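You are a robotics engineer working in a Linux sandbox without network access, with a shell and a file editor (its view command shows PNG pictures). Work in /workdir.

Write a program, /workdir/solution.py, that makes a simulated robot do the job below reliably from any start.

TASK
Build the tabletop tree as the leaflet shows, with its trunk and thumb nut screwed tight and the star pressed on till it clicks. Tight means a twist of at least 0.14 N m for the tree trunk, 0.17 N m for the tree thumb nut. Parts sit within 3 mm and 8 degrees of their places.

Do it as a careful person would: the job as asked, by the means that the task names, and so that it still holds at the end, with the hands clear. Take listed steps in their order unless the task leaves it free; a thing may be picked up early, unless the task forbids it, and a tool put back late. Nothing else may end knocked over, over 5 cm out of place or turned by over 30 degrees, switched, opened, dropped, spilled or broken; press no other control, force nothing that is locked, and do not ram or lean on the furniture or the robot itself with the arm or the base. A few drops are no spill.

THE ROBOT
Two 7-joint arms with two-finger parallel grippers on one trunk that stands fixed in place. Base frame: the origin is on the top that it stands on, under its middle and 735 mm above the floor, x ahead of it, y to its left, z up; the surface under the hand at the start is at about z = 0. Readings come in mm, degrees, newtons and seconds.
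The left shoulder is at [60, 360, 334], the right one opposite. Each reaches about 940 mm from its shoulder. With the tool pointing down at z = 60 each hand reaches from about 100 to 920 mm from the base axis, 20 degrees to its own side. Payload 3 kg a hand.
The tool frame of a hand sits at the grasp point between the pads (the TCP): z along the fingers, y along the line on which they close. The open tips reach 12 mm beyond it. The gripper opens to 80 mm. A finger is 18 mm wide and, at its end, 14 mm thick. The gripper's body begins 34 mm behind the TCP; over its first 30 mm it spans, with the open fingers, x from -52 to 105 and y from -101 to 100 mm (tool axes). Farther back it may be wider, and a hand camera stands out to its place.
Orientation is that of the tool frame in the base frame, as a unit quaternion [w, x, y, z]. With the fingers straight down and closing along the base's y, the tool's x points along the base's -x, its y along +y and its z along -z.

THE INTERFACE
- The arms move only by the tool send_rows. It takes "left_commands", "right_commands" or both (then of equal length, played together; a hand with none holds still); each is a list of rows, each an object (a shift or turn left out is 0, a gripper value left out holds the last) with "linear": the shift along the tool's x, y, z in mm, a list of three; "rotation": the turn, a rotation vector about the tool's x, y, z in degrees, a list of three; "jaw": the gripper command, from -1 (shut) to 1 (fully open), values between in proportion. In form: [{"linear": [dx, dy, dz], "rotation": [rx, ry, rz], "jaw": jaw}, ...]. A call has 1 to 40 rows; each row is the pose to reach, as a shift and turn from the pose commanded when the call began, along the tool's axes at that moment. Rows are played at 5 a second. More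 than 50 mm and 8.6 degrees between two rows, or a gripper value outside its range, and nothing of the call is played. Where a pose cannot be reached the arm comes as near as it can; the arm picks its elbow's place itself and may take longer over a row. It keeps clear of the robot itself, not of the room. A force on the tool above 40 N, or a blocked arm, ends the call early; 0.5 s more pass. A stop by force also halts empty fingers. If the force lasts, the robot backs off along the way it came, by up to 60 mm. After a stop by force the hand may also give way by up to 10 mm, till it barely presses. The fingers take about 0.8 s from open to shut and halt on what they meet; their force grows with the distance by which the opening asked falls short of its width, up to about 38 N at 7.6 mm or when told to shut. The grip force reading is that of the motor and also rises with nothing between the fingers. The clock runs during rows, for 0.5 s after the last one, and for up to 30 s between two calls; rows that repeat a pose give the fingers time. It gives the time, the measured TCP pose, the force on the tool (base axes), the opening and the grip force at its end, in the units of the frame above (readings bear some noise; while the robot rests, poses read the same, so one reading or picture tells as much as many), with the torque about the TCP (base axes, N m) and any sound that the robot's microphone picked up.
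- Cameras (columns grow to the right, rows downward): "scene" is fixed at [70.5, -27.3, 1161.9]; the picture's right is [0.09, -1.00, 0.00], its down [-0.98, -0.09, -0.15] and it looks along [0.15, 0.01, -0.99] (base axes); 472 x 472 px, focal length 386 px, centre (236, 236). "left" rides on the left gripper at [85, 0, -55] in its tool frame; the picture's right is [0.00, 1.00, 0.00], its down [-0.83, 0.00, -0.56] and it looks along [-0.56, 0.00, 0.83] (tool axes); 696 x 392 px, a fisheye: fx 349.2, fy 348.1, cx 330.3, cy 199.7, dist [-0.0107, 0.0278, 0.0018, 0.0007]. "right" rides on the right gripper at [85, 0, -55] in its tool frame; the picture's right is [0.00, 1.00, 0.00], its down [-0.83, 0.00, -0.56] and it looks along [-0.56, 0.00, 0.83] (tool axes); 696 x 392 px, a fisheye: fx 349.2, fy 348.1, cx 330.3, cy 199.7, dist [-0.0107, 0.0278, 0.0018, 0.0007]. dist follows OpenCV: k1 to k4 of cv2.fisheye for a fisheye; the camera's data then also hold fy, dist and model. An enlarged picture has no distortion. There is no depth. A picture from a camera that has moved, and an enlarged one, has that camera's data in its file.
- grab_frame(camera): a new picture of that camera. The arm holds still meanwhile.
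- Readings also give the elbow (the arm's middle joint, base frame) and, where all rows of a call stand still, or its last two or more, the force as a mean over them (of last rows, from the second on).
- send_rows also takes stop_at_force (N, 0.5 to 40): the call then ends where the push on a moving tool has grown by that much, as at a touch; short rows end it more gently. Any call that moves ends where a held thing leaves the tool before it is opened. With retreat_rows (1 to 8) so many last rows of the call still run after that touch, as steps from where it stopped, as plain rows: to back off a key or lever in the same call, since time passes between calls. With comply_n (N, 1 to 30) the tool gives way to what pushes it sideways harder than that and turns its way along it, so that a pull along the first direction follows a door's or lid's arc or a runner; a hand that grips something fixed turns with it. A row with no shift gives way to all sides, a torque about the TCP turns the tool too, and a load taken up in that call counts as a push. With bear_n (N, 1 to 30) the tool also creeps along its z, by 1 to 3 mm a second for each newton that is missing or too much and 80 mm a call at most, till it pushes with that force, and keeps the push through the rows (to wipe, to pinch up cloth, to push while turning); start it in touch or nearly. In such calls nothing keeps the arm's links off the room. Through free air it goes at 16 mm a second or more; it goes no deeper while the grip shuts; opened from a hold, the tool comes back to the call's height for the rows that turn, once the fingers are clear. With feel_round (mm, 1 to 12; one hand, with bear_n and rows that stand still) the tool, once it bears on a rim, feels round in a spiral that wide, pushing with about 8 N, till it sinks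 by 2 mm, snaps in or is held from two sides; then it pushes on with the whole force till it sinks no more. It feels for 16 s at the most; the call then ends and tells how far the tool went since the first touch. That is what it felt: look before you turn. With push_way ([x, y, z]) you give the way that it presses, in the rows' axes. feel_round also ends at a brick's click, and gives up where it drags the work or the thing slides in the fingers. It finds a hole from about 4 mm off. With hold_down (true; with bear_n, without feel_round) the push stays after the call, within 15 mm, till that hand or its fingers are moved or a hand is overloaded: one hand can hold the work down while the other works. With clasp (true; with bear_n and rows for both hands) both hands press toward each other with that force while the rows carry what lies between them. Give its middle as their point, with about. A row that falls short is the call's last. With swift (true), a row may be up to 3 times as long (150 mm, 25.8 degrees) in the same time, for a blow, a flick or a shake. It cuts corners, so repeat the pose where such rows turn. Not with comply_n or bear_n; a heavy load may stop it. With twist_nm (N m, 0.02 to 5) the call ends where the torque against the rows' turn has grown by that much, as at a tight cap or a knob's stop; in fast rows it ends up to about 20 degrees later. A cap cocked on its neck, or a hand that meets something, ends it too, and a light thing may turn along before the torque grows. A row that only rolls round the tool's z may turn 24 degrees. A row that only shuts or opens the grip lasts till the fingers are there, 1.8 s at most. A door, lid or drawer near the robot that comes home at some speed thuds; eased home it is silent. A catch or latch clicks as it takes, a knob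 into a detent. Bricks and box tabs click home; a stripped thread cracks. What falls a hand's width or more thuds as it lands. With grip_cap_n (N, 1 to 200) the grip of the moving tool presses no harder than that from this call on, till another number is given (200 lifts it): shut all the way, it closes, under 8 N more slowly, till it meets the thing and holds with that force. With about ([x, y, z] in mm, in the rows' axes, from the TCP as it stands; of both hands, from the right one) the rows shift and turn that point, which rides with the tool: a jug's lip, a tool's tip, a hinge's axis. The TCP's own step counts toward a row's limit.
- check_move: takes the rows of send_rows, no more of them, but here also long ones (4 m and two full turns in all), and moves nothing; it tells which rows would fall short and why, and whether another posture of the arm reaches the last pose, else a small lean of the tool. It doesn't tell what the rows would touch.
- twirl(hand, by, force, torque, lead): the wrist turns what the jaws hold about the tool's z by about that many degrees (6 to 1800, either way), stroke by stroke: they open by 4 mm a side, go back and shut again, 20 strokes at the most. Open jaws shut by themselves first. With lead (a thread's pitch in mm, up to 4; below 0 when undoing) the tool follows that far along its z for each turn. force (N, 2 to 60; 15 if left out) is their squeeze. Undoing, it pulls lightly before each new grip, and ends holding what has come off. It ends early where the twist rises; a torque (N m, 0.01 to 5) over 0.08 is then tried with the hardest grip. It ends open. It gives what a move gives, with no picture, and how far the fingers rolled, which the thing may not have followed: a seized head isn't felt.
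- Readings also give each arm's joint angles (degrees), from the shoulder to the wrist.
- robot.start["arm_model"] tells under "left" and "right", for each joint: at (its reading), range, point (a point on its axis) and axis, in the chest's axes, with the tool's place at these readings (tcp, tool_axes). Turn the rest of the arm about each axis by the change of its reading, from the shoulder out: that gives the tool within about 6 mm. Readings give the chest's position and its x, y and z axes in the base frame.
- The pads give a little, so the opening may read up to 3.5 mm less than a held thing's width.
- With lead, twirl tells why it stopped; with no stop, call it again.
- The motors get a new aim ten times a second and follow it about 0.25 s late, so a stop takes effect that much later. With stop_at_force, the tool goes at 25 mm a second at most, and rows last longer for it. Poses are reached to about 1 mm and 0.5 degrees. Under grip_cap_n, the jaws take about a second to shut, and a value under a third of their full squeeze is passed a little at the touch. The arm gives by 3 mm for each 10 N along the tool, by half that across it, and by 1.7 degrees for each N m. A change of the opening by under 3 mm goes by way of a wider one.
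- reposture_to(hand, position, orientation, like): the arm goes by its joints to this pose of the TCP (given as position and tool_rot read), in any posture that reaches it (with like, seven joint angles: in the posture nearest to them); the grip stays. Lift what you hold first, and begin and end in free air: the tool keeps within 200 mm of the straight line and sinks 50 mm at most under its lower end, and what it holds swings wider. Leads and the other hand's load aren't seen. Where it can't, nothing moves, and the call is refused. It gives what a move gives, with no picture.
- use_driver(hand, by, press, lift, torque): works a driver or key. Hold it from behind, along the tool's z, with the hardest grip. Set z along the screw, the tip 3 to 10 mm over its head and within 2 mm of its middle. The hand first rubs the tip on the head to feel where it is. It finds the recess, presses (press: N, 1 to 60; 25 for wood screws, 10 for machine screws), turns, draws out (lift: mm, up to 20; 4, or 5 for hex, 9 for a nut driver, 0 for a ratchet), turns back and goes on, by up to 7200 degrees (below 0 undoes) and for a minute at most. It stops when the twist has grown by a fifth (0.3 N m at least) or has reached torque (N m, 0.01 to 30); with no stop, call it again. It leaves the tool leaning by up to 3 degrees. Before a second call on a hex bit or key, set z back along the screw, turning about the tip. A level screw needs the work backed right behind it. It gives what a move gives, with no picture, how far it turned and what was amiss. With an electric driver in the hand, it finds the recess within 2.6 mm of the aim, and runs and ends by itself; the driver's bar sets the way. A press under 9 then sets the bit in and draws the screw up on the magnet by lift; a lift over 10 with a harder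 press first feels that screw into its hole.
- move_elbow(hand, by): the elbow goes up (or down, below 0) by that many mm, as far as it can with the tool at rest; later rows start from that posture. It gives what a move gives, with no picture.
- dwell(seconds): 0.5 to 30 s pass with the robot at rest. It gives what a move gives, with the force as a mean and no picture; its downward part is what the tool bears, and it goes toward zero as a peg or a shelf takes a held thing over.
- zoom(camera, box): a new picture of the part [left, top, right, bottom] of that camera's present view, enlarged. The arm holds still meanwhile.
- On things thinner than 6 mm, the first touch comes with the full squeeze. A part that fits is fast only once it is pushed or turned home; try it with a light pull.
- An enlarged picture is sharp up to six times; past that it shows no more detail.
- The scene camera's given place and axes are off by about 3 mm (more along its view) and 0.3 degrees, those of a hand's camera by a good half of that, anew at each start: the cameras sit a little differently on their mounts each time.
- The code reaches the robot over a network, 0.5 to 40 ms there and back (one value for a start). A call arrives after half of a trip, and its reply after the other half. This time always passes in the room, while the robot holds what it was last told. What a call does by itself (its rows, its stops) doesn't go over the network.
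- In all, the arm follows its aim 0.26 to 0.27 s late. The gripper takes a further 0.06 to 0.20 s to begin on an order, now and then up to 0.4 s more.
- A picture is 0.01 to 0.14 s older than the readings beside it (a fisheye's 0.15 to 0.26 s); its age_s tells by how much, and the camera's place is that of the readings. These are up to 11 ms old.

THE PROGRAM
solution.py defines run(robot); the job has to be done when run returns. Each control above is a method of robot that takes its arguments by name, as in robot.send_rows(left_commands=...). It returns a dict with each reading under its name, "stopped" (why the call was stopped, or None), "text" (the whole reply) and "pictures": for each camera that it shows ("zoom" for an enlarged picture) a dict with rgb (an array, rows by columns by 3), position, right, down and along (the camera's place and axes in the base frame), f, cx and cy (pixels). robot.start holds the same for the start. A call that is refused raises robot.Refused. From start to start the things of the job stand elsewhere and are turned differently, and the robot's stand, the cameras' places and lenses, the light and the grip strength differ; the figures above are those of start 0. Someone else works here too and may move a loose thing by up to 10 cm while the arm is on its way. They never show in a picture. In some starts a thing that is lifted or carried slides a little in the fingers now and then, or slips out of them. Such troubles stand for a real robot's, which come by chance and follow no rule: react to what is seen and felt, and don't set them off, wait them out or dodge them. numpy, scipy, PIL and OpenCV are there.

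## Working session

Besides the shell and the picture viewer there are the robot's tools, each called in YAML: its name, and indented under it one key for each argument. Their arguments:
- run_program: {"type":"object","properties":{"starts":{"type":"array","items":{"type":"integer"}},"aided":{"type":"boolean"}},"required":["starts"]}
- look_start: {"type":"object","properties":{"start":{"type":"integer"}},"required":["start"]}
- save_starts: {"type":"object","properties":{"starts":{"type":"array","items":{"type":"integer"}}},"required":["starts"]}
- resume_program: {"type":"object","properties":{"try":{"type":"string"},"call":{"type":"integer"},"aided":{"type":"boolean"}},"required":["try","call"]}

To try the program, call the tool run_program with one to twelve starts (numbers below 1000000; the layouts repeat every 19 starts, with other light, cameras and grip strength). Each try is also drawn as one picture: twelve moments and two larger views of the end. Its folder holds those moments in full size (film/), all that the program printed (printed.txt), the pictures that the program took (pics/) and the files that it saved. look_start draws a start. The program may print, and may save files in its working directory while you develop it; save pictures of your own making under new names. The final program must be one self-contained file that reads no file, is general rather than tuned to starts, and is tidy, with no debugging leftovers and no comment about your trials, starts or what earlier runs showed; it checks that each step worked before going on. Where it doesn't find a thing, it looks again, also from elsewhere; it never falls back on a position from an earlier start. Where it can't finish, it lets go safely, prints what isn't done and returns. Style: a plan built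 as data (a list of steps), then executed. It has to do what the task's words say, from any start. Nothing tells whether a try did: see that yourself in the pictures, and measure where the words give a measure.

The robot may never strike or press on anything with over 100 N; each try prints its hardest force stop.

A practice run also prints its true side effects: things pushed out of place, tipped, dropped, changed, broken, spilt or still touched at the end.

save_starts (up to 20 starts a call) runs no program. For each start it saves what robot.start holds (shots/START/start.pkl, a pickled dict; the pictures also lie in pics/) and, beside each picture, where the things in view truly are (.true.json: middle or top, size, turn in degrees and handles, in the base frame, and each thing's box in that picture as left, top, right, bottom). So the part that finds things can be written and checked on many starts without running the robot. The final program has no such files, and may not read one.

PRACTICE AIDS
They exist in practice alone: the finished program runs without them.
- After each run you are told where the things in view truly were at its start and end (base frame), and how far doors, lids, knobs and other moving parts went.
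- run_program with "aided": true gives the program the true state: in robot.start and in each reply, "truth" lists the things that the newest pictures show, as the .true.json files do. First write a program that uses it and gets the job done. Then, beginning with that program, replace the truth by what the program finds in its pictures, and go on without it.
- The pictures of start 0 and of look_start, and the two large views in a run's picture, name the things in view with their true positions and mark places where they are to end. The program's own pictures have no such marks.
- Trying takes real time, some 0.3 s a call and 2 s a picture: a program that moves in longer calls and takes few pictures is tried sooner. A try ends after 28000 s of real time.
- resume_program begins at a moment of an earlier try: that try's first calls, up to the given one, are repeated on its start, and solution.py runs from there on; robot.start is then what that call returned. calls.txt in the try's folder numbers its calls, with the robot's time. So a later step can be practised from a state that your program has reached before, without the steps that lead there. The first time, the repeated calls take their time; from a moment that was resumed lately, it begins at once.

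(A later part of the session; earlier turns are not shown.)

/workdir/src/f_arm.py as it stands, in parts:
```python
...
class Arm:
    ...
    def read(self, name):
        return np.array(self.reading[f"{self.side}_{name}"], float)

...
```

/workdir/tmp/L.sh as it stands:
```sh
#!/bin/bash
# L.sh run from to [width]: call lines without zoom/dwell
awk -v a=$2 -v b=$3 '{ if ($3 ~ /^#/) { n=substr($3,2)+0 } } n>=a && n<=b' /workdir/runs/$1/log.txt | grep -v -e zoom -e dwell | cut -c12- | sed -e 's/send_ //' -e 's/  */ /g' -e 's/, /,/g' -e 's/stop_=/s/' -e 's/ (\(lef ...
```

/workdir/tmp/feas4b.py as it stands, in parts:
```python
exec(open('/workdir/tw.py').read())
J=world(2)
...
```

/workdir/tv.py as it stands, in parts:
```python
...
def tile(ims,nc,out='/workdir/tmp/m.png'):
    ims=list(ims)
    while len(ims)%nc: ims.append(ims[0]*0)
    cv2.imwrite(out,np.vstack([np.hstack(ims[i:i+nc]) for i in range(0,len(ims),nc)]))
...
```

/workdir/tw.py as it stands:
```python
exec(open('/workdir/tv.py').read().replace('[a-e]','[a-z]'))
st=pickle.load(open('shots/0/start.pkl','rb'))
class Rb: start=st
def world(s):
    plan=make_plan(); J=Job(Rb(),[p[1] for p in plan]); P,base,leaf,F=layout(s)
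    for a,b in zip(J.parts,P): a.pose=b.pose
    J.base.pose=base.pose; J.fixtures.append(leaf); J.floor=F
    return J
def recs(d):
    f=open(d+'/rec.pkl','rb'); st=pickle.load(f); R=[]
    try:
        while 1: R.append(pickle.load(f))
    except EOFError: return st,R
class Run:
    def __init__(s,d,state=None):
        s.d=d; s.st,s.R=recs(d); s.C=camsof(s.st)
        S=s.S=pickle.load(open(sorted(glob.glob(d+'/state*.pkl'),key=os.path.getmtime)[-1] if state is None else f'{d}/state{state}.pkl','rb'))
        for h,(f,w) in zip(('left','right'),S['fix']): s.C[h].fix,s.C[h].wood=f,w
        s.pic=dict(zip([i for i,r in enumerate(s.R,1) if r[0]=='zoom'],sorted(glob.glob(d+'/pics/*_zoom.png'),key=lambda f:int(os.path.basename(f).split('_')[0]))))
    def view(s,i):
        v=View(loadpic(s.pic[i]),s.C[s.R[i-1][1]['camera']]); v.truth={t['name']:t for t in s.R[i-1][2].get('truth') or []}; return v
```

run_program:
  starts: [2,13,7,11,0,16,18,17]
  aided: true

```text
start 2: the program ran to its end; ended at 647 s after 86 calls; force stops 0; side effects: tree trunk is still touched; picture: runs/018_start2/film.png
truly, at the start (base frame, mm): tree collar middle [540.0, 170.0, 19.0], turned -90.0 degrees; longest dark bough middle [400.0, 305.0, 22.0], turned -90.0 degrees; longest pale bough middle [473.0, -290.0, 22.0], turned -81.0 degrees; wooden bead middle [237.0, -33.0, 16.0], turned 39.0 degrees; long dark bough middle [610.0, 335.0, 22.0], turned -142.0 degrees; long pale bough middle [293.0, -261.0, 22.0], turned -167.0 degrees; wooden bead middle [130.0, 106.0, 7.0], turned -79.0 degrees; short dark bough middle [482.0, 404.0, 22.0], turned 100.0 degrees; short pale bough middle [400.0, -225.0, 22.0], turned -90.0 degrees; wooden bead middle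 [240.0, 147.0, 16.0], turned -95.0 degrees; shortest dark bough middle [292.0, 392.0, 22.0], turned 20.0 degrees; shortest pale bough middle [584.0, -296.0, 22.0], turned 8.0 degrees; tree trunk middle [540.0, -90.0, 108.0], turned -90.0 degrees; tree thumb nut middle [285.0, 195.0, 14.0], turned 150.0 degrees; tree star middle [270.0, -140.0, 45.0], turned -90.0 degrees; leaflet middle [684.0, 40.0, 142.0], turned -90.0 degrees
truly, at the end (base frame, mm): tree collar middle [540.0, 170.0, 19.0], turned -90.0 degrees; longest dark bough middle [400.0, 305.0, 22.0], turned -90.0 degrees; longest pale bough middle [473.0, -290.0, 22.0], turned -81.0 degrees; wooden bead middle [237.0, -33.0, 16.0], turned 39.0 degrees; long dark bough middle [610.0, 335.0, 22.0], turned -142.0 degrees; long pale bough middle [293.0, -261.0, 22.0], turned -167.0 degrees; wooden bead middle [130.0, 106.0, 7.0], turned -79.0 degrees; short dark bough middle [482.0, 404.0, 22.0], turned 100.0 degrees; short pale bough middle [400.0, -225.0, 22.0], turned -90.0 degrees; wooden bead middle [240.0, 147.0, 16.0], turned -95.0 degrees; shortest dark bough middle [292.0, 392.0, 22.0], turned 20.0 degrees; shortest pale bough middle [584.0, -296.0, 22.0], turned 8.0 degrees; tree trunk middle [398.0, 54.0, 134.0], turned 141.0 degrees; tree thumb nut middle [285.0, 195.0, 14.0], turned 150.0 degrees; tree star middle [270.0, -140.0, 45.0], turned -90.0 degrees; round log base middle [398.0, 54.0, 27.0], turned 76.0 degrees
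trunk: it has come off
a,**k)
           ~^^^^^^^^^^
  File "solution.py", line 1715, in carry_out
    action(self, part, *details)
    ~~~~~~^^^^^^^^^^^^^^^^^^^^^^
  File "solution.py", line 1654, in screw_trunk
    arm = self.spin_on(part, 9)
  File "solution.py", line 1605, in spin_on
    arm = self.take(part, way, lift=0)
  File "/workdir/devlog.py", line 56, in g
    if after: log('%s [cpu %.1f] %s'%(name,time.process_time()-c,after(s,r,*a,**k)))
                                                                 ~~~~~^^^^^^^^^^^^
TypeError: instrument.<locals>.<lambda>() got an unexpected keyword argument 'lift'

start 13: the program ran to its end; ended at 594 s after 84 calls; force stops 0; side effects: tree trunk is still touched; picture: runs/018_start13/film.png
truly, at the start (base frame, mm): tree collar middle [540.0, 70.0, 19.0], turned -90.0 degrees; longest dark bough middle [363.0, 276.0, 22.0], turned 179.0 degrees; longest pale bough middle [451.0, -357.0, 22.0], turned -112.0 degrees; wooden bead middle [345.0, 55.0, 16.0], turned -109.0 degrees; long dark bough middle [276.0, 153.0, 22.0], turned 90.0 degrees; long pale bough middle [548.0, -300.0, 22.0], turned -95.0 degrees; wooden bead middle [436.0, 86.0, 16.0], turned 54.0 degrees; short dark bough middle [539.0, 241.0, 22.0], turned 155.0 degrees; short pale bough middle [305.0, -389.0, 22.0], turned -146.0 degrees; wooden bead middle [163.0, -214.0, 7.0], turned 146.0 degrees; shortest dark bough middle [266.0, -70.0, 22.0], turned -34.0 degrees; shortest pale bough middle [370.0, -195.0, 22.0], turned 138.0 degrees; tree trunk middle [540.0, -190.0, 108.0], turned -90.0 degrees; tree thumb nut middle [214.0, 68.0, 14.0], turned 37.0 degrees; tree star middle [270.0, -240.0, 45.0], turned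 -90.0 degrees; leaflet middle [684.0, -60.0, 142.0], turned -90.0 degrees
truly, at the end (base frame, mm): tree collar middle [540.0, 70.0, 19.0], turned -90.0 degrees; longest dark bough middle [363.0, 276.0, 22.0], turned 179.0 degrees; longest pale bough middle [451.0, -357.0, 22.0], turned -112.0 degrees; wooden bead middle [345.0, 55.0, 16.0], turned -109.0 degrees; long dark bough middle [276.0, 153.0, 22.0], turned 90.0 degrees; long pale bough middle [548.0, -300.0, 22.0], turned -95.0 degrees; wooden bead middle [436.0, 86.0, 16.0], turned 54.0 degrees; short dark bough middle [539.0, 241.0, 22.0], turned 155.0 degrees; short pale bough middle [305.0, -389.0, 22.0], turned -146.0 degrees; wooden bead middle [163.0, -214.0, 7.0], turned 146.0 degrees; shortest dark bough middle [266.0, -70.0, 22.0], turned -34.0 degrees; shortest pale bough middle [370.0, -195.0, 22.0], turned 138.0 degrees; tree trunk middle [410.0, -61.0, 134.0], turned -163.0 degrees; tree thumb nut middle [214.0, 68.0, 14.0], turned 37.0 degrees; tree star middle [270.0, -240.0, 45.0], turned -90.0 degrees; round log base middle [410.0, -62.0, 27.0], turned 164.0 degrees
trunk: it has come off
a,**k)
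           ~^^^^^^^^^^
  File "solution.py", line 1715, in carry_out
    action(self, part, *details)
    ~~~~~~^^^^^^^^^^^^^^^^^^^^^^
  File "solution.py", line 1654, in screw_trunk
    arm = self.spin_on(part, 9)
  File "solution.py", line 1605, in spin_on
    arm = self.take(part, way, lift=0)
  File "/workdir/devlog.py", line 56, in g
    if after: log('%s [cpu %.1f] %s'%(name,time.process_time()-c,after(s,r,*a,**k)))
                                                                 ~~~~~^^^^^^^^^^^^
TypeError: instrument.<locals>.<lambda>() got an unexpected keyword argument 'lift'

start 7: the program ran to its end; ended at 789 s after 88 calls; force stops 0; side effects: tree trunk is still touched; picture: runs/018_start7/film.png
truly, at the start (base frame, mm): tree collar middle [381.0, 28.0, 19.0], turned 173.0 degrees; longest dark bough middle [577.0, 172.0, 22.0], turned 161.0 degrees; longest pale bough middle [584.0, -443.0, 22.0], turned 92.0 degrees; wooden bead middle [307.0, -77.0, 16.0], turned 40.0 degrees; long dark bough middle [406.0, 242.0, 22.0], turned 52.0 degrees; long pale bough middle [273.0, -400.0, 22.0], turned 176.0 degrees; wooden bead middle [233.0, 133.0, 16.0], turned -123.0 degrees; short dark bough middle [241.0, 71.0, 22.0], turned 179.0 degrees; short pale bough middle [400.0, -375.0, 22.0], turned -90.0 degrees; wooden bead middle [283.0, -174.0, 16.0], turned 120.0 degrees; shortest dark bough middle [391.0, 124.0, 22.0], turned -58.0 degrees; shortest pale bough middle [516.0, -437.0, 22.0], turned 26.0 degrees; tree trunk middle [540.0, -240.0, 108.0], turned -90.0 degrees; tree thumb nut middle [235.0, -338.0, 14.0], turned -98.0 degrees; tree star middle [270.0, -290.0, 45.0], turned -90.0 degrees; leaflet middle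 [684.0, -110.0, 142.0], turned -90.0 degrees
truly, at the end (base frame, mm): tree collar middle [381.0, 28.0, 19.0], turned 173.0 degrees; longest dark bough middle [577.0, 172.0, 22.0], turned 161.0 degrees; longest pale bough middle [584.0, -443.0, 22.0], turned 92.0 degrees; wooden bead middle [307.0, -77.0, 16.0], turned 40.0 degrees; long dark bough middle [406.0, 242.0, 22.0], turned 51.0 degrees; long pale bough middle [273.0, -400.0, 22.0], turned 176.0 degrees; wooden bead middle [233.0, 133.0, 16.0], turned -123.0 degrees; short dark bough middle [241.0, 71.0, 22.0], turned 179.0 degrees; short pale bough middle [400.0, -375.0, 22.0], turned -90.0 degrees; wooden bead middle [283.0, -174.0, 16.0], turned 120.0 degrees; shortest dark bough middle [391.0, 124.0, 22.0], turned -58.0 degrees; shortest pale bough middle [516.0, -437.0, 22.0], turned 26.0 degrees; tree trunk middle [423.0, -116.0, 134.0], turned 21.0 degrees; tree thumb nut middle [235.0, -338.0, 14.0], turned -98.0 degrees; tree star middle [270.0, -290.0, 45.0], turned -90.0 degrees; round log base middle [423.0, -115.0, 27.0], turned -13.0 degrees
trunk: it has come off
a,**k)
           ~^^^^^^^^^^
  File "solution.py", line 1715, in carry_out
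    action(self, part, *details)
    ~~~~~~^^^^^^^^^^^^^^^^^^^^^^
  File "solution.py", line 1654, in screw_trunk
    arm = self.spin_on(part, 9)
  File "solution.py", line 1605, in spin_on
    arm = self.take(part, way, lift=0)
  File "/workdir/devlog.py", line 56, in g
    if after: log('%s [cpu %.1f] %s'%(name,time.process_time()-c,after(s,r,*a,**k)))
                                                                 ~~~~~^^^^^^^^^^^^
TypeError: instrument.<locals>.<lambda>() got an unexpected keyword argument 'lift'

start 11: the program ran to its end; ended at 1255 s after 268 calls; force stops 0; side effects: none; picture: runs/018_start11/film.png
truly, at the start (base frame, mm): tree collar middle [282.0, 117.0, 19.0], turned 134.0 degrees; longest dark bough middle [563.0, 240.0, 22.0], turned 37.0 degrees; longest pale bough middle [443.0, -423.0, 22.0], turned -98.0 degrees; wooden bead middle [227.0, -36.0, 16.0], turned 2.0 degrees; long dark bough middle [278.0, 271.0, 22.0], turned 28.0 degrees; long pale bough middle [229.0, -71.0, 22.0], turned 0.0 degrees; wooden bead middle [538.0, -123.0, 16.0], turned -143.0 degrees; short dark bough middle [428.0, 182.0, 22.0], turned 90.0 degrees; short pale bough middle [321.0, -372.0, 22.0], turned 100.0 degrees; wooden bead middle [311.0, 196.0, 16.0], turned -72.0 degrees; shortest dark bough middle [460.0, 205.0, 22.0], turned -90.0 degrees; shortest pale bough middle [541.0, -306.0, 22.0], turned -166.0 degrees; tree trunk middle [540.0, -190.0, 108.0], turned -90.0 degrees; tree thumb nut middle [383.0, -383.0, 14.0], turned 164.0 degrees; tree star middle [270.0, -240.0, 45.0], turned -90.0 degrees; leaflet middle [684.0, -60.0, 142.0], turned -90.0 degrees
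truly, at the end (base frame, mm): tree collar middle [426.0, -70.0, 45.0], turned -32.0 degrees; longest dark bough middle [426.0, -71.0, 76.0], turned 90.0 degrees; longest pale bough middle [443.0, -423.0, 22.0], turned -98.0 degrees; wooden bead middle [227.0, -36.0, 16.0], turned 2.0 degrees; long dark bough middle [278.0, 271.0, 22.0], turned 27.0 degrees; long pale bough middle [229.0, -71.0, 22.0], turned 0.0 degrees; wooden bead middle [538.0, -123.0, 16.0], turned -143.0 degrees; short dark bough middle [428.0, 182.0, 22.0], turned 90.0 degrees; short pale bough middle [321.0, -372.0, 22.0], turned 100.0 degrees; wooden bead middle [311.0, 196.0, 16.0], turned -72.0 degrees; shortest dark bough middle [460.0, 205.0, 22.0], turned -90.0 degrees; shortest pale bough middle [541.0, -306.0, 22.0], turned -166.0 degrees; tree trunk middle [425.0, -70.0, 134.0], turned -163.0 degrees; tree thumb nut middle [383.0, -383.0, 14.0], turned 164.0 degrees; tree star middle [270.0, -240.0, 45.0], turned -90.0 degrees
longest dark bough: it is not on the tree
longest dark bough: it is not on the tree
longest dark bough: it is not on the tree
Not done: longest dark bough, longest pale bough, bead, long dark bough, long pale bough, bead, short dark bough, short pale bough, bead, shortest dark bough, shortest pale bough, thumb nut, star

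start 0: the program ran to its end; ended at 356 s after 80 calls; force stops 0; side effects: tree trunk is still touched; picture: runs/018_start0/film.png
truly, at the start (base frame, mm): tree collar middle [557.0, 133.0, 19.0], turned -65.0 degrees; longest dark bough middle [372.0, 149.0, 22.0], turned 86.0 degrees; longest pale bough middle [428.0, -481.0, 22.0], turned -122.0 degrees; wooden bead middle [128.0, 81.0, 7.0], turned -86.0 degrees; long dark bough middle [290.0, 105.0, 22.0], turned -90.0 degrees; long pale bough middle [290.0, -425.0, 22.0], turned -90.0 degrees; wooden bead middle [228.0, 166.0, 16.0], turned -114.0 degrees; short dark bough middle [248.0, -77.0, 22.0], turned 85.0 degrees; short pale bough middle [396.0, -320.0, 22.0], turned -54.0 degrees; wooden bead middle [189.0, -135.0, 16.0], turned 143.0 degrees; shortest dark bough middle [434.0, 9.0, 22.0], turned -179.0 degrees; shortest pale bough middle [216.0, -429.0, 22.0], turned 77.0 degrees; tree trunk middle [490.0, -290.0, 108.0], turned -90.0 degrees; tree thumb nut middle [188.0, 79.0, 14.0], turned 27.0 degrees; tree star middle [220.0, -340.0, 45.0], turned -90.0 degrees; leaflet middle [634.0, -160.0, 142.0], turned -90.0 degrees
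truly, at the end (base frame, mm): tree collar middle [557.0, 133.0, 19.0], turned -65.0 degrees; longest dark bough middle [372.0, 149.0, 22.0], turned 86.0 degrees; longest pale bough middle [428.0, -481.0, 22.0], turned -122.0 degrees; wooden bead middle [128.0, 81.0, 7.0], turned -86.0 degrees; long dark bough middle [290.0, 105.0, 22.0], turned -90.0 degrees; long pale bough middle [290.0, -425.0, 22.0], turned -90.0 degrees; wooden bead middle [228.0, 166.0, 16.0], turned -114.0 degrees; short dark bough middle [248.0, -77.0, 22.0], turned 85.0 degrees; short pale bough middle [396.0, -320.0, 22.0], turned -54.0 degrees; wooden bead middle [189.0, -135.0, 16.0], turned 143.0 degrees; shortest dark bough middle [434.0, 9.0, 22.0], turned -179.0 degrees; shortest pale bough middle [216.0, -429.0, 22.0], turned 77.0 degrees; tree trunk middle [371.0, -151.0, 135.0], turned 30.0 degrees; tree thumb nut middle [188.0, 79.0, 14.0], turned 27.0 degrees; tree star middle [220.0, -340.0, 45.0], turned -90.0 degrees; round log base middle [371.0, -151.0, 27.0], turned -180.0 degrees
trunk: it has come off
a,**k)
           ~^^^^^^^^^^
  File "solution.py", line 1715, in carry_out
    action(self, part, *details)
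    ~~~~~~^^^^^^^^^^^^^^^^^^^^^^
  File "solution.py", line 1654, in screw_trunk
    arm = self.spin_on(part, 9)
  File "solution.py", line 1605, in spin_on
    arm = self.take(part, way, lift=0)
  File "/workdir/devlog.py", line 56, in g
    if after: log('%s [cpu %.1f] %s'%(name,time.process_time()-c,after(s,r,*a,**k)))
                                                                 ~~~~~^^^^^^^^^^^^
TypeError: instrument.<locals>.<lambda>() got an unexpected keyword argument 'lift'

start 16: the program ran to its end; ended at 958 s after 107 calls; force stops 0; side effects: tree nut is still touched; picture: runs/018_start16/film.png
truly, at the start (base frame, mm): tree collar middle [490.0, 69.0, 19.0], turned -46.0 degrees; longest dark bough middle [409.0, 135.0, 22.0], turned -100.0 degrees; longest pale bough middle [419.0, -470.0, 22.0], turned 93.0 degrees; wooden bead middle [295.0, 167.0, 16.0], turned -12.0 degrees; long dark bough middle [357.0, 59.0, 22.0], turned -97.0 degrees; long pale bough middle [394.0, -310.0, 22.0], turned 28.0 degrees; wooden bead middle [214.0, -199.0, 16.0], turned -87.0 degrees; short dark bough middle [592.0, 185.0, 22.0], turned 23.0 degrees; short pale bough middle [312.0, -469.0, 22.0], turned -90.0 degrees; wooden bead middle [261.0, 102.0, 16.0], turned -124.0 degrees; shortest dark bough middle [486.0, 159.0, 22.0], turned 57.0 degrees; shortest pale bough middle [500.0, -397.0, 22.0], turned -99.0 degrees; tree trunk middle [540.0, -240.0, 108.0], turned -90.0 degrees; tree thumb nut middle [155.0, -215.0, 5.0], turned -63.0 degrees; tree star middle [270.0, -290.0, 45.0], turned -90.0 degrees; leaflet middle [684.0, -110.0, 142.0], turned -90.0 degrees
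truly, at the end (base frame, mm): tree collar middle [490.0, 69.0, 19.0], turned -46.0 degrees; longest dark bough middle [409.0, 135.0, 22.0], turned -100.0 degrees; longest pale bough middle [419.0, -470.0, 22.0], turned 93.0 degrees; wooden bead middle [295.0, 167.0, 16.0], turned -12.0 degrees; long dark bough middle [357.0, 59.0, 22.0], turned -97.0 degrees; long pale bough middle [394.0, -310.0, 22.0], turned 28.0 degrees; wooden bead middle [214.0, -199.0, 16.0], turned -87.0 degrees; short dark bough middle [592.0, 185.0, 22.0], turned 23.0 degrees; short pale bough middle [312.0, -469.0, 22.0], turned -91.0 degrees; wooden bead middle [261.0, 102.0, 16.0], turned -124.0 degrees; shortest dark bough middle [486.0, 159.0, 22.0], turned 57.0 degrees; shortest pale bough middle [500.0, -397.0, 22.0], turned -99.0 degrees; tree trunk middle [419.0, -113.0, 134.0], turned -153.0 degrees; tree thumb nut middle [155.0, -216.0, 239.0], turned -63.0 degrees; tree star middle [270.0, -290.0, 45.0], turned -90.0 degrees; round log base middle [419.0, -113.0, 27.0], turned -160.0 degrees
thumb nut: the left hand fell short
star: the left hand fell short

start 18: the program ran to its end; ended at 525 s after 89 calls; force stops 0; side effects: tree trunk is still touched; picture: runs/018_start18/film.png
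truly, at the start (base frame, mm): tree collar middle [438.0, -16.0, 19.0], turned 12.0 degrees; longest dark bough middle [350.0, 105.0, 22.0], turned -90.0 degrees; longest pale bough middle [410.0, -425.0, 22.0], turned -90.0 degrees; wooden bead middle [122.0, 17.0, 7.0], turned 133.0 degrees; long dark bough middle [224.0, 133.0, 22.0], turned 155.0 degrees; long pale bough middle [533.0, -439.0, 22.0], turned 178.0 degrees; wooden bead middle [97.0, -114.0, 7.0], turned 109.0 degrees; short dark bough middle [479.0, 190.0, 22.0], turned 97.0 degrees; short pale bough middle [319.0, -456.0, 22.0], turned -179.0 degrees; wooden bead middle [304.0, -301.0, 16.0], turned 173.0 degrees; shortest dark bough middle [178.0, -132.0, 22.0], turned 171.0 degrees; shortest pale bough middle [521.0, -484.0, 22.0], turned 5.0 degrees; tree trunk middle [490.0, -290.0, 108.0], turned -90.0 degrees; tree thumb nut middle [247.0, 36.0, 14.0], turned 115.0 degrees; tree star middle [220.0, -340.0, 45.0], turned -90.0 degrees; leaflet middle [634.0, -160.0, 142.0], turned -90.0 degrees
truly, at the end (base frame, mm): tree collar middle [438.0, -16.0, 19.0], turned 12.0 degrees; longest dark bough middle [350.0, 105.0, 22.0], turned -90.0 degrees; longest pale bough middle [410.0, -425.0, 22.0], turned -90.0 degrees; wooden bead middle [122.0, 17.0, 7.0], turned 133.0 degrees; long dark bough middle [224.0, 133.0, 22.0], turned 155.0 degrees; long pale bough middle [533.0, -439.0, 22.0], turned 178.0 degrees; wooden bead middle [97.0, -114.0, 7.0], turned 109.0 degrees; short dark bough middle [479.0, 190.0, 22.0], turned 97.0 degrees; short pale bough middle [319.0, -456.0, 22.0], turned -179.0 degrees; wooden bead middle [304.0, -301.0, 16.0], turned 173.0 degrees; shortest dark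 bough middle [178.0, -132.0, 22.0], turned 171.0 degrees; shortest pale bough middle [521.0, -484.0, 22.0], turned 5.0 degrees; tree trunk middle [367.0, -181.0, 134.0], turned -65.0 degrees; tree thumb nut middle [247.0, 36.0, 14.0], turned 115.0 degrees; tree star middle [220.0, -340.0, 45.0], turned -90.0 degrees; round log base middle [367.0, -181.0, 27.0], turned 174.0 degrees
trunk: the tree is not where it was
a,**k)
           ~^^^^^^^^^^
  File "solution.py", line 1715, in carry_out
    action(self, part, *details)
    ~~~~~~^^^^^^^^^^^^^^^^^^^^^^
  File "solution.py", line 1654, in screw_trunk
    arm = self.spin_on(part, 9)
  File "solution.py", line 1605, in spin_on
    arm = self.take(part, way, lift=0)
  File "/workdir/devlog.py", line 56, in g
    if after: log('%s [cpu %.1f] %s'%(name,time.process_time()-c,after(s,r,*a,**k)))
                                                                 ~~~~~^^^^^^^^^^^^
TypeError: instrument.<locals>.<lambda>() got an unexpected keyword argument 'lift'

start 17: the program ran to its end; ended at 532 s after 100 calls; force stops 0; side effects: tree trunk is still touched; picture: runs/018_start17/film.png
truly, at the start (base frame, mm): tree collar middle [490.0, 20.0, 19.0], turned -90.0 degrees; longest dark bough middle [322.0, 254.0, 22.0], turned -1.0 degrees; longest pale bough middle [410.0, -375.0, 22.0], turned -90.0 degrees; wooden bead middle [162.0, -100.0, 16.0], turned 124.0 degrees; long dark bough middle [566.0, 173.0, 22.0], turned -18.0 degrees; long pale bough middle [345.0, -341.0, 22.0], turned 102.0 degrees; wooden bead middle [413.0, 73.0, 16.0], turned -34.0 degrees; short dark bough middle [318.0, 164.0, 22.0], turned 112.0 degrees; short pale bough middle [230.0, -419.0, 22.0],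 turned 59.0 degrees; wooden bead middle [210.0, 65.0, 16.0], turned -2.0 degrees; shortest dark bough middle [139.0, 63.0, 10.0], turned -78.0 degrees; shortest pale bough middle [491.0, -393.0, 22.0], turned 76.0 degrees; tree trunk middle [490.0, -240.0, 108.0], turned -90.0 degrees; tree thumb nut middle [295.0, -266.0, 14.0], turned -95.0 degrees; tree star middle [220.0, -290.0, 45.0], turned -90.0 degrees; leaflet middle [634.0, -110.0, 142.0], turned -90.0 degrees
truly, at the end (base frame, mm): tree collar middle [490.0, 20.0, 19.0], turned -90.0 degrees; longest dark bough middle [322.0, 254.0, 22.0], turned -1.0 degrees; longest pale bough middle [410.0, -375.0, 22.0], turned -90.0 degrees; wooden bead middle [162.0, -100.0, 16.0], turned 124.0 degrees; long dark bough middle [566.0, 173.0, 22.0], turned -18.0 degrees; long pale bough middle [345.0, -341.0, 22.0], turned 102.0 degrees; wooden bead middle [413.0, 73.0, 16.0], turned -34.0 degrees; short dark bough middle [318.0, 164.0, 22.0], turned 112.0 degrees; short pale bough middle [230.0, -419.0, 22.0], turned 59.0 degrees; wooden bead middle [210.0, 65.0, 16.0], turned -2.0 degrees; shortest dark bough middle [139.0, 63.0, 10.0], turned -78.0 degrees; shortest pale bough middle [491.0, -393.0, 22.0], turned 76.0 degrees; tree trunk middle [350.0, -125.0, 134.0], turned -178.0 degrees; tree thumb nut middle [474.0, 280.0, 14.0], turned 97.0 degrees; tree star middle [220.0, -290.0, 45.0], turned -90.0 degrees; round log base middle [350.0, -125.0, 27.0], turned 148.0 degrees
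trunk: it has come off
a,**k)
           ~^^^^^^^^^^
  File "solution.py", line 1715, in carry_out
    action(self, part, *details)
    ~~~~~~^^^^^^^^^^^^^^^^^^^^^^
  File "solution.py", line 1654, in screw_trunk
    arm = self.spin_on(part, 9)
  File "solution.py", line 1605, in spin_on
    arm = self.take(part, way, lift=0)
  File "/workdir/devlog.py", line 56, in g
    if after: log('%s [cpu %.1f] %s'%(name,time.process_time()-c,after(s,r,*a,**k)))
                                                                 ~~~~~^^^^^^^^^^^^
TypeError: instrument.<locals>.<lambda>() got an unexpected keyword argument 'lift'
```

```bash
cd /workdir; for s in 2 13 7 11 0 16 18 17; do echo == $s $(tail -1 runs/018_start$s/log.txt); grep -e twirl runs/018_start$s/log.txt | head -9| cut -c6- | sed -e 's/n0 by=1800 force=. torqu=0.06 lead=1//' -e 's/q\[.*\] fingers//' -e 's/  */ /g' | cut -c1-170; done
```

```text
== 2 997 647 END cpu 44 rss 313
 157 #56 twirl l p[420.3, 39.6, 218.3] F[-0.2, -0.3, -0.8] Tz0.02 gap12.6 rolled: 533.0 | strokes: 11
 217 #57 twirl l p[419.7, 40.0, 217.4] F[0.6, 0.0, -0.3] Tz0.01 gap12.5 rolled: 527.0 | strokes: 8
 280 #58 twirl l p[418.3, 40.3, 215.1] F[0.0, 0.5, 0.1] Tz-0.01 gap12.5 rolled: 412.0 | strokes: 10
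 341 #59 twirl l p[416.9, 38.4, 214.5] F[0.1, 0.2, -0.8] Tz0.03 gap12.4 rolled: 1040.0 | strokes: 7
 404 #60 twirl l p[413.7, 39.2, 214.8] F[-0.2, 0.1, 0.5] Tz0.01 gap12.5 rolled: 648.0 | strokes: 8
 466 #61 twirl l p[415.1, 38.1, 216.4] F[0.8, -1.1, 0.6] Tz0.00 gap32.6 rolled: 790.0 | strokes: 5
 536 #62 twirl l p[409.1, 39.3, 218.9] F[0.0, 0.3, 0.6] Tz0.01 gap12.1 rolled: 1080.0 | strokes: 7
 609 #63 twirl l p[404.8, 45.7, 218.1] F[0.8, -0.7, -0.2] Tz-0.01 gap0.0 rolled: 766.0 | strokes: 7 | stopped: the grip shut on nothing
== 13 826 594 END cpu 43 rss 319
 156 #51 twirl r p[420.4, -61.6, 220.1] F[0.0, -0.1, 0.3] Tz0.00 gap12.0 rolled: 659.0 | strokes: 10
 223 #52 twirl r p[417.8, -63.3, 218.0] F[-0.2, 0.3, -0.6] Tz-0.01 gap31.9 rolled: 418.0 | strokes: 8
 294 #53 twirl r p[416.7, -64.2, 216.7] F[0.2, -0.6, 0.6] Tz-0.03 gap13.3 rolled: 900.0 | strokes: 10
 360 #54 twirl r p[417.4, -65.6, 215.3] F[0.5, 0.0, 0.6] Tz0.02 gap32.7 rolled: 541.0 | strokes: 7
 426 #55 twirl r p[417.6, -64.6, 214.0] F[-0.2, -0.2, -0.1] Tz-0.01 gap32.4 rolled: 541.0 | strokes: 7
 487 #56 twirl r p[417.1, -67.5, 212.4] F[-0.5, 0.7, -0.9] Tz-0.04 gap32.4 rolled: 236.0 | strokes: 7
 547 #57 twirl r p[418.3, -73.8, 213.7] F[0.3, 0.0, -0.6] Tz0.03 gap12.3 rolled: 851.0 | strokes: 8
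 550 #58 twirl r p[418.3, -73.9, 213.7] F[-0.6, -0.5, 0.0] Tz0.00 gap0.2 rolled: 0.0 | strokes: 0 | stopped: the jaws are shut, and hold nothing
== 7 1262 789 END cpu 42 rss 308
 148 #53 twirl r p[420.0, -110.7, 217.3] F[0.5, 0.8, 0.0] Tz0.01 gap13.2 rolled: 971.0 | strokes: 8
 217 #54 twirl r p[417.6, -113.2, 214.5] F[-0.8, 0.4, 0.1] Tz-0.01 gap13.3 rolled: 720.0 | strokes: 9
 288 #55 twirl r p[416.9, -114.4, 213.9] F[0.7, -0.1, 1.1] Tz0.02 gap32.5 rolled: 478.0 | strokes: 7
 359 #56 twirl r p[414.9, -119.6, 213.0] F[-0.7, 0.9, -0.2] Tz0.00 gap32.5 rolled: 600.0 | strokes: 8
 421 #57 twirl r p[412.0, -119.2, 212.9] F[-0.2, 0.5, 0.5] Tz0.01 gap13.4 rolled: 721.0 | strokes: 7
 482 #58 twirl r p[410.9, -119.4, 213.4] F[-0.1, -0.7, -0.5] Tz0.01 gap32.1 rolled: 478.0 | strokes: 7
 546 #59 twirl r p[406.8, -119.1, 213.4] F[0.1, 1.2, 0.7] Tz0.01 gap12.3 rolled: 520.0 | strokes: 9
 614 #60 twirl r p[409.9, -119.6, 213.0] F[0.1, 0.0, -0.6] Tz0.00 gap12.3 rolled: 615.0 | strokes: 8
 688 #61 twirl r p[408.8, -117.2, 213.5] F[0.0, 0.0, 0.5] Tz0.00 gap32.3 rolled: 530.0 | strokes: 8
== 11 1843 1254 END cpu 85 rss 314
 143 #51 twirl r p[419.5, -60.3, 219.6] F[0.9, -0.3, 0.3] Tz0.00 gap12.9 rolled: 548.0 | strokes: 9
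 206 #52 twirl r p[419.6, -62.5, 218.3] F[-0.3, -0.2, 0.4] Tz-0.01 gap12.6 rolled: 770.0 | strokes: 9
 276 #53 twirl r p[422.8, -61.9, 217.8] F[0.1, 0.4, 0.6] Tz0.00 gap32.6 rolled: 600.0 | strokes: 8
 349 #54 twirl r p[423.5, -65.2, 218.3] F[-0.4, 0.0, -0.2] Tz-0.01 gap32.2 rolled: 1020.0 | strokes: 7
 414 #55 twirl r p[423.9, -64.3, 217.9] F[-0.4, 0.0, 0.2] Tz0.00 gap12.0 rolled: 479.0 | strokes: 9
 480 #56 twirl r p[424.5, -66.4, 217.8] F[-0.5, 0.3, -0.2] Tz-0.01 gap12.1 rolled: 660.0 | strokes: 10
 548 #57 twirl r p[423.4, -64.3, 216.0] F[0.7, -0.3, -0.9] Tz0.02 gap12.4 rolled: 358.0 | strokes: 10
 614 #58 twirl r p[425.2, -65.5, 214.8] F[0.0, -0.4, -0.5] Tz0.01 gap13.2 rolled: 696.0 | strokes: 9
 673 #59 twirl r p[425.2, -66.7, 213.9] F[-0.4, 0.5, 0.3] Tz-0.01 gap12.7 rolled: 911.0 | strokes: 8
== 0 503 356 END cpu 42 rss 309
 143 #51 twirl r p[370.6, -160.6, 219.6] F[0.6, 0.3, 0.3] Tz-0.04 gap32.3 rolled: 831.0 | strokes: 8
 204 #52 twirl r p[371.6, -156.3, 221.5] F[0.5, -0.9, -0.7] Tz0.01 gap32.0 rolled: 720.0 | strokes: 5
 281 #53 twirl r p[373.5, -160.0, 222.2] F[0.6, 0.4, 0.5] Tz0.00 gap32.2 rolled: 600.0 | strokes: 8
 312 #54 twirl r p[369.8, -161.4, 220.5] F[-0.5, -0.9, -0.2] Tz0.00 gap0.0 rolled: 120.0 | strokes: 2 | stopped: the grip shut on nothing
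== 16 1357 958 END cpu 39 rss 308
 147 #51 twirl r p[419.2, -109.9, 218.1] F[0.3, -0.5, 0.0] Tz-0.02 gap32.4 rolled: 970.0 | strokes: 6
 220 #52 twirl r p[418.9, -111.6, 215.9] F[0.0, -0.2, 0.6] Tz-0.01 gap12.3 rolled: 545.0 | strokes: 9
 281 #53 twirl r p[420.1, -112.6, 214.8] F[-0.8, 0.4, -0.4] Tz0.00 gap12.0 rolled: 891.0 | strokes: 8
 343 #54 twirl r p[419.1, -111.7, 212.8] F[-1.2, 0.4, -1.0] Tz-0.02 gap32.7 rolled: 599.0 | strokes: 6
 415 #55 twirl r p[420.4, -113.0, 212.6] F[0.0, -1.3, -0.4] Tz0.01 gap12.2 rolled: 476.0 | strokes: 10
 478 #56 twirl r p[420.8, -113.2, 211.1] F[-0.1, 0.4, -0.1] Tz0.02 gap32.3 rolled: 781.0 | strokes: 7
 539 #57 twirl r p[420.3, -109.6, 210.4] F[-0.8, 0.4, -0.1] Tz0.00 gap32.3 rolled: 298.0 | strokes: 6
 605 #58 twirl r p[420.6, -109.8, 208.6] F[-0.5, -0.2, -0.8] Tz0.02 gap12.3 rolled: 360.0 | strokes: 9
 676 #59 twirl r p[420.3, -110.1, 208.4] F[-0.4, -0.3, -0.2] Tz0.03 gap32.5 rolled: 548.0 | strokes: 9
== 18 741 525 END cpu 46 rss 308
 157 #51 twirl r p[366.5, -161.9, 221.1] F[1.4, 0.0, 0.1] Tz-0.02 gap32.3 rolled: 931.0 | strokes: 9
 234 #52 twirl r p[367.5, -161.8, 219.6] F[-1.1, -0.4, 0.1] Tz0.01 gap12.2 rolled: 830.0 | strokes: 9
 298 #53 twirl r p[368.9, -164.3, 217.6] F[0.5, 0.6, -0.8] Tz-0.01 gap12.2 rolled: 719.0 | strokes: 8
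 371 #54 twirl r p[366.9, -166.5, 216.0] F[0.2, -0.5, -0.4] Tz0.01 gap13.0 rolled: 415.0 | strokes: 12
 431 #55 twirl r p[366.9, -171.9, 215.3] F[0.6, 0.2, -1.2] Tz0.00 gap32.4 rolled: 431.0 | strokes: 9
 469 #56 twirl r p[369.0, -175.1, 217.9] F[0.5, -0.3, -0.2] Tz-0.01 gap12.3 rolled: 392.0 | strokes: 5 | stopped: the twist at the wrist rose to the torque asked for
== 17 778 532 END cpu 55 rss 314
 148 #51 twirl r p[366.1, -112.8, 219.2] F[-0.3, 0.6, 0.1] Tz-0.04 gap12.2 rolled: 700.0 | strokes: 9
 208 #52 twirl r p[366.0, -112.4, 217.7] F[-0.6, 0.3, -0.1] Tz-0.01 gap12.1 rolled: 841.0 | strokes: 8
 286 #53 twirl r p[365.1, -111.9, 217.6] F[0.5, 0.2, 0.5] Tz-0.01 gap32.6 rolled: 600.0 | strokes: 8
 357 #54 twirl r p[358.4, -113.5, 220.0] F[-0.1, 0.9, -0.1] Tz0.02 gap13.2 rolled: 428.0 | strokes: 10
 442 #55 twirl r p[355.1, -114.8, 220.0] F[0.3, 0.3, 0.0] Tz0.01 gap0.0 rolled: 701.0 | strokes: 9 | stopped: the grip shut on nothing
```

```bash
cd /workdir && grep -v '  #' runs/018_start11/log.txt | cut -c7-230 | grep -v look_for | tail -32; echo; grep -v '  #' runs/018_start16/log.txt | cut -c7-200 | grep -v look_for| tail -14
```

```text
 994 find_on_rod [cpu 0.5] True collar [427.4 -70.1  45.8] y0.2 err [ 0.4 -0.1  0.8] yaw 32.2 tilt 0.7/0 miss [ 0.9  0.4 -0.4 -0.1  0.7  0.2] like [0.79, 0.78]
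 994 carry_out [cpu 7.5] True
 994 STEP 2 longest dark bough (after call 119)
 994 improve [cpu 0.3] longest dark bough: take left c2.4 hold[-59.9   0.   16.8   0.  -20.    0. ] w14 at[564.6 240.9   9. ] short0 / put None
1007 sight [cpu 1.6] longest dark bough [562.9 239.6  22.5] y36.9 err [-0.1 -0.4  0.5] yaw -0.1 tilt 0.0/0 like [0.82, 0.84, 0.84]
1016 take [cpu 2.0] longest dark bough
1025 sight_tip [cpu 1.0] base [429.8 -76.   22.4] y0.0 err [ 3.8 -6.  -4.6] yaw -17.0 tilt 0.0/0 tyaw -163.0 agr [0.84, 0.65] trunk err [ 3.8 -6.  -0.1] yaw -17.0 tilt 0.0/0
1025 sight_held [cpu 0.3] change [ 0.7 -0.1 -0.4 -0.1 -0.3 -0.2] err [-0.  -0.6 -0. ] yaw -0.1 tilt 0.3/0 agr [0.84, 0.52]
1058 sight_tip [cpu 0.9] base [426.4 -70.6  22.8] y0.0 err [ 0.4 -0.6 -4.2] yaw -17.0 tilt 0.0/0 tyaw -163.0 agr [0.52, 0.71] trunk err [ 0.4 -0.6  0.3] yaw -17.0 tilt 0.0/0
1058 sight_held [cpu 0.2] change [ 0.1  0.  -0.  -0.   0.1 -0. ] err [-0.5 -0.5  0.1] yaw -0.1 tilt 0.1/0 agr [0.83, 0.52]
1077 enter [cpu 4.0] left c0.0 hold[-60.5  -0.1  15.5   0.1 -20.2   0.2] w14 at[424.4 -70.6  63.8] short0 peck [-2.  0.  0.]
1093 find_on_rod [cpu 2.1] False longest dark bough None miss None like [0.09, 0.09]
1093 PRINT longest dark bough: it is not on the tree
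1114 find_on_rod [cpu 1.9] True longest dark bough [423.8 -70.9  77.9] y90.4 err [-1.2 -0.9  1.9] yaw -0.6 tilt 0.4/0 miss [ 1.2  1.1  1.1 -0.1  0.4  0.4] like [0.87, 0.87]
1114 improve [cpu 0.3] longest dark bough: take left c2.3 hold[-46.2   0.   16.7   0.  -30.    0. ] w14 at[423.9 -70.9  64.9] short0 / put None
1137 take [cpu 0.5] longest dark bough
1146 sight_tip [cpu 1.0] base [425.5 -70.6  23.2] y0.0 no truth agr [0.87, 0.77] trunk err [ 0.5 -0.6  0.7] yaw -17.0 tilt 0.0/0
1146 sight_held [cpu 0.3] change [-0.4 -0.1 -0.3 -0.  -0.2 -0.1] err [ 0.1 -0.3  0.7] yaw -0.1 tilt 0.2/0 agr [0.76, 0.47]
1153 enter [cpu 2.0] left c0.0 hold[-46.3  -0.1  16.2   0.  -30.2   0.1] w14 at[425.5 -70.6  64.2] short0 peck [0. 0. 0.]
1170 find_on_rod [cpu 2.0] False longest dark bough None miss None like [0.15, 0.15]
1170 PRINT longest dark bough: it is not on the tree
1191 find_on_rod [cpu 1.9] True longest dark bough [424.2 -72.   77.5] y90.5 err [-1.8 -1.   1.5] yaw -0.5 tilt 0.5/0 miss [-0.  -0.2  0.3 -0.2  0.4  0.5] like [0.86, 0.86]
1191 improve [cpu 0.3] longest dark bough: take left c2.3 hold[-46.2   0.   16.7   0.  -30.    0. ] w14 at[424.2 -72.1  64.5] short0 / put None
1214 take [cpu 0.5] longest dark bough
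1223 sight_tip [cpu 0.9] base [425.6 -70.3  23.3] y0.0 err [ 0.6 -0.3 -3.7] yaw -17.0 tilt 0.0/0 tyaw -163.0 agr [0.87, 0.77] trunk err [ 0.6 -0.3  0.8] yaw -17.0 tilt 0.0/0
1223 sight_held [cpu 0.2] change [-0.7 -0.1 -0.1 -0.  -0.3 -0.1] err [-0.  -0.4  1. ] yaw -0.1 tilt 0.2/0 agr [0.77, 0.8]
1230 enter [cpu 1.8] left c0.0 hold[-46.4  -0.1  17.3   0.  -30.3   0.1] w14 at[425.6 -70.3  64.3] short0 peck [0. 0. 0.]
1247 find_on_rod [cpu 2.1] False longest dark bough None miss None like [0.14, 0.14]
1247 PRINT longest dark bough: it is not on the tree
1247 carry_out [cpu 42.9] False
1254 PRINT Not done: longest dark bough, longest pale bough, bead, long dark bough, long pale bough, bead, short dark bough, short pale bough, bead, shortest dark bough, shortest pale bough, thumb nut, star
1254 END cpu 85 rss 314

 929 twist [cpu 0.0] 0.230
 931 carry_out [cpu 29.5] True
 931 STEP 1 thumb nut (after call 91)
 931 improve [cpu 0.3] thumb nut: take left c0.5 hold[-0.   0.  13.6  0.   0.   0. ] w24 at[ 153.7 -217.4    0. ] short0 / put None
 943 sight [cpu 1.6] thumb nut [ 154.8 -216.     5.4] y6.0 err [-0.2 -1.   0.4] yaw 69.0 tilt 0.0/0 like [0.82, 0.82, 0.82]
 953 take [cpu 2.1] thumb nut
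 955 sight_tip TROUBLE the left hand fell short
 955 enter TROUBLE the left hand fell short
 955 PRINT thumb nut: the left hand fell short
 955 carry_out [cpu 4.8] False
 955 STEP 2 star (after call 104)
 956 PRINT star: the left hand fell short
 956 carry_out [cpu 0.5] False
 958 END cpu 39 rss 308
```

```bash
cd /workdir && tmp/L.sh 018_start16 90 107 210; grep -n "look_for" runs/018_start17/log.txt | grep -o "thumb nut[^|]*"; tail -c 600 runs/018_start17/printed.txt | head -3; grep -o "heard.*" runs/018_start17/log.txt
```

```text
 #90 l n1 p[422.5,-113.3,56.7] F[-0.7,0.4,0.3] Tz0.00 gap41.2 j-153 
 #91 l n2 p[448.1,-112.3,56.7] F[0.6,0.3,0.3] Tz0.01 gap41.2 j-152 
carry_out [cpu 29.5] True
STEP 1 thumb nut (after call 91)
improve [cpu 0.3] thumb nut: take left c0.5 hold[-0. 0. 13.6 0. 0. 0. ] w24 at[ 153.7 -217.4 0. ] short0 / put None
 #92 l n1 p[447.9,-112.4,56.8] F[-0.1,-0.6,0.2] Tz0.00 gap80.0 j-152 
 #93 l n20 p[203.9,-233.5,91.6] F[-0.4,-0.5,0.3] Tz0.01 gap80.0 j-73 
 #96 l n3 p[132.7,-185.5,93.0] F[-0.5,0.3,-0.6] Tz0.00 gap80.0 j-66 
sight [cpu 1.6] thumb nut [ 154.8 -216. 5.4] y6.0 err [-0.2 -1. 0.4] yaw 69.0 tilt 0.0/0 like [0.82,0.82,0.82]
 #99 l n5 p[154.3,-215.6,59.9] F[0.1,0.1,-0.5] Tz-0.02 gap38.3 j-63 
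 #100 l n7 s4 p[155.8,-215.1,30.9] F[0.5,-0.3,-0.3] Tz0.01 gap38.3 j-63 
 #101 l n9 s3 p[155.7,-214.5,13.3] F[-0.2,0.3,0.5] Tz0.01 gap38.3 j-63 
 #102 l n1 p[155.6,-214.6,13.3] F[0.4,0.1,-0.7] Tz-0.01 gap23.9 j-62 
 #103 l n3 p[156.4,-215.1,33.1] F[0.9,0.7,0.8] Tz0.01 gap23.9 j-62 
take [cpu 2.1] thumb nut
 #104 l n29 p[156.0,-215.8,247.6] F[-0.3,-0.5,0.0] Tz0.00 gap23.9 j-62 left hand out of reach,approached as far as the arm can: row 6 (row 6: the arm would meet the other arm; short by 17.0 mm and 0.0 degrees)
sight_tip TROUBLE the left hand fell short
enter TROUBLE the left hand fell short
PRINT thumb nut: the left hand fell short
carry_out [cpu 4.8] False
STEP 2 star (after call 104)
 #105 l n16 p[155.9,-216.0,247.4] F[0.1,-0.6,0.0] Tz0.01 gap23.9 j-62 left hand out of reach,approached as far as the arm can: row 1 (row 1: the arm would meet the other arm; short by 45.0 mm and 0.0 degrees)
PRINT star: the left hand fell short
carry_out [cpu 0.5] False
 #106 l n6 p[155.9,-216.0,247.4] F[0.1,-0.1,-0.1] Tz-0.01 gap23.9 j-62 left hand out of reach,approached as far as the arm can: row 1 (row 1: the arm would meet the other arm; short by 31.0 mm and 0.0 degrees)
 #107 l n3 p[155.9,-216.0,247.4] F[1.0,-0.1,-0.1] Tz0.01 gap23.9 j-62 left hand out of reach,approached as far as the arm can: row 1 (row 1: the arm would meet the other arm; short by 30.0 mm and 0.0 degrees)
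END cpu 39 rss 308
thumb nut [ 296. -266.   14.] 
thumb nut [ 296. -265.   14.] 
,**k)
           ~^^^^^^^^^^
  File "solution.py", line 1715, in carry_out
```

```bash
cd /workdir && tmp/L.sh 018_start17 55 100 150 | cut -c1-170 | tail -32; python3 - <<'E'
exec(open('/workdir/tw.py').read())
R=Run('runs/018_start17')
last=None
for i,r in enumerate(R.R,1):
    if isinstance(r[2],dict):
        for t in r[2].get('truth') or []:
            if 'nut' in t['name'] and t['centre']!=last: print(i,t['centre'],t['tilt']); last=t['centre']
R=Run('runs/018_start11'); Z=[i for i in R.pic if 119<i<185]; print(Z)
ims=[]
for i in Z[2:4]+Z[-8:]:
    v=R.view(i); ims.append(cv2.resize(v.rgb.astype(np.uint8)[:,:,::-1],(300,300))); cv2.putText(ims[-1],str(i),(5,20),0,0.7,(0,255,255),2)
tile(ims,5)
E
```

```text
 #90 l n24 p[495.0,152.7,267.5] F[0.0,0.2,-0.1] Tz-0.01 gap23.7 j-22 
 #91 l n13 p[475.9,281.1,62.0] F[0.1,-0.4,-0.3] Tz0.02 gap23.7 j5 
 #92 l n9 s4 p[474.5,280.1,27.6] F[0.6,-0.8,-1.0] Tz-0.01 gap23.7 j3 
 #93 l n14 s2.5 p[474.4,279.9,22.4] F[-0.4,0.2,0.6] Tz0.01 gap23.7 j3 ST 8: FORCE
 #94 l n1 p[474.4,279.9,22.3] F[-0.1,0.1,-0.3] Tz0.01 gap37.7 j3 
 #95 l n2 p[474.7,280.6,67.1] F[0.3,-0.6,1.1] Tz0.02 gap37.7 j6 
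 #96 l n21 p[350.8,-126.8,262.6] F[1.1,0.4,0.1] Tz-0.04 gap19.7 j61 
 #97 l n7 s4 p[349.5,-125.0,234.0] F[-0.5,-0.4,-0.1] Tz-0.02 gap19.7 j62 
 #98 l n9 s3 p[349.1,-125.1,216.1] F[0.5,-0.3,-0.2] Tz0.02 gap19.7 j62 
 #99 l n1 p[349.1,-125.2,216.2] F[0.2,0.1,0.0] Tz0.01 gap5.0 j62 
 #100 l n1 p[349.1,-125.2,216.2] F[-0.4,-0.6,0.1] Tz0.03 gap5.0 j62 
Traceback (most recent call last):
rkdir/devlog.py",line 92,in main
G); D.update(P=P,log=log,cfg=cfg,restore=restore,G=G); exec(cfg['script'],D)
 ~~~~^^^^^^^^^^^^^^^^^
ring>",line 12,in <module>
rkdir/devlog.py",line 53,in g
f(s,*a,**k)
~^^^^^^^^^^
ution.py",line 1715,in carry_out
self,part,*details)
^^^^^^^^^^^^^^^^^^^^^
ution.py",line 1654,in screw_trunk
elf.spin_on(part,9)
ution.py",line 1605,in spin_on
elf.take(part,way,lift=0)
rkdir/devlog.py",line 56,in g
r: log('%s [cpu %.1f] %s'%(name,time.process_time()-c,after(s,r,*a,**k)))
 ~~~~~^^^^^^^^^^^^
instrument.<locals>.<lambda>() got an unexpected keyword argument 'lift'

END cpu 55 rss 314
1 [295.0, -266.0, 14.0] 0
88 [295.0, -265.0, 14.0] 0
89 [295.0, -266.0, 34.0] 0
90 [495.0, 153.0, 259.0] 0
91 [476.0, 281.0, 54.0] 0
92 [474.0, 280.0, 19.0] 0
93 [474.0, 280.0, 14.0] 0
[123, 126, 134, 137, 138, 157, 160, 161, 178, 181, 184]
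```

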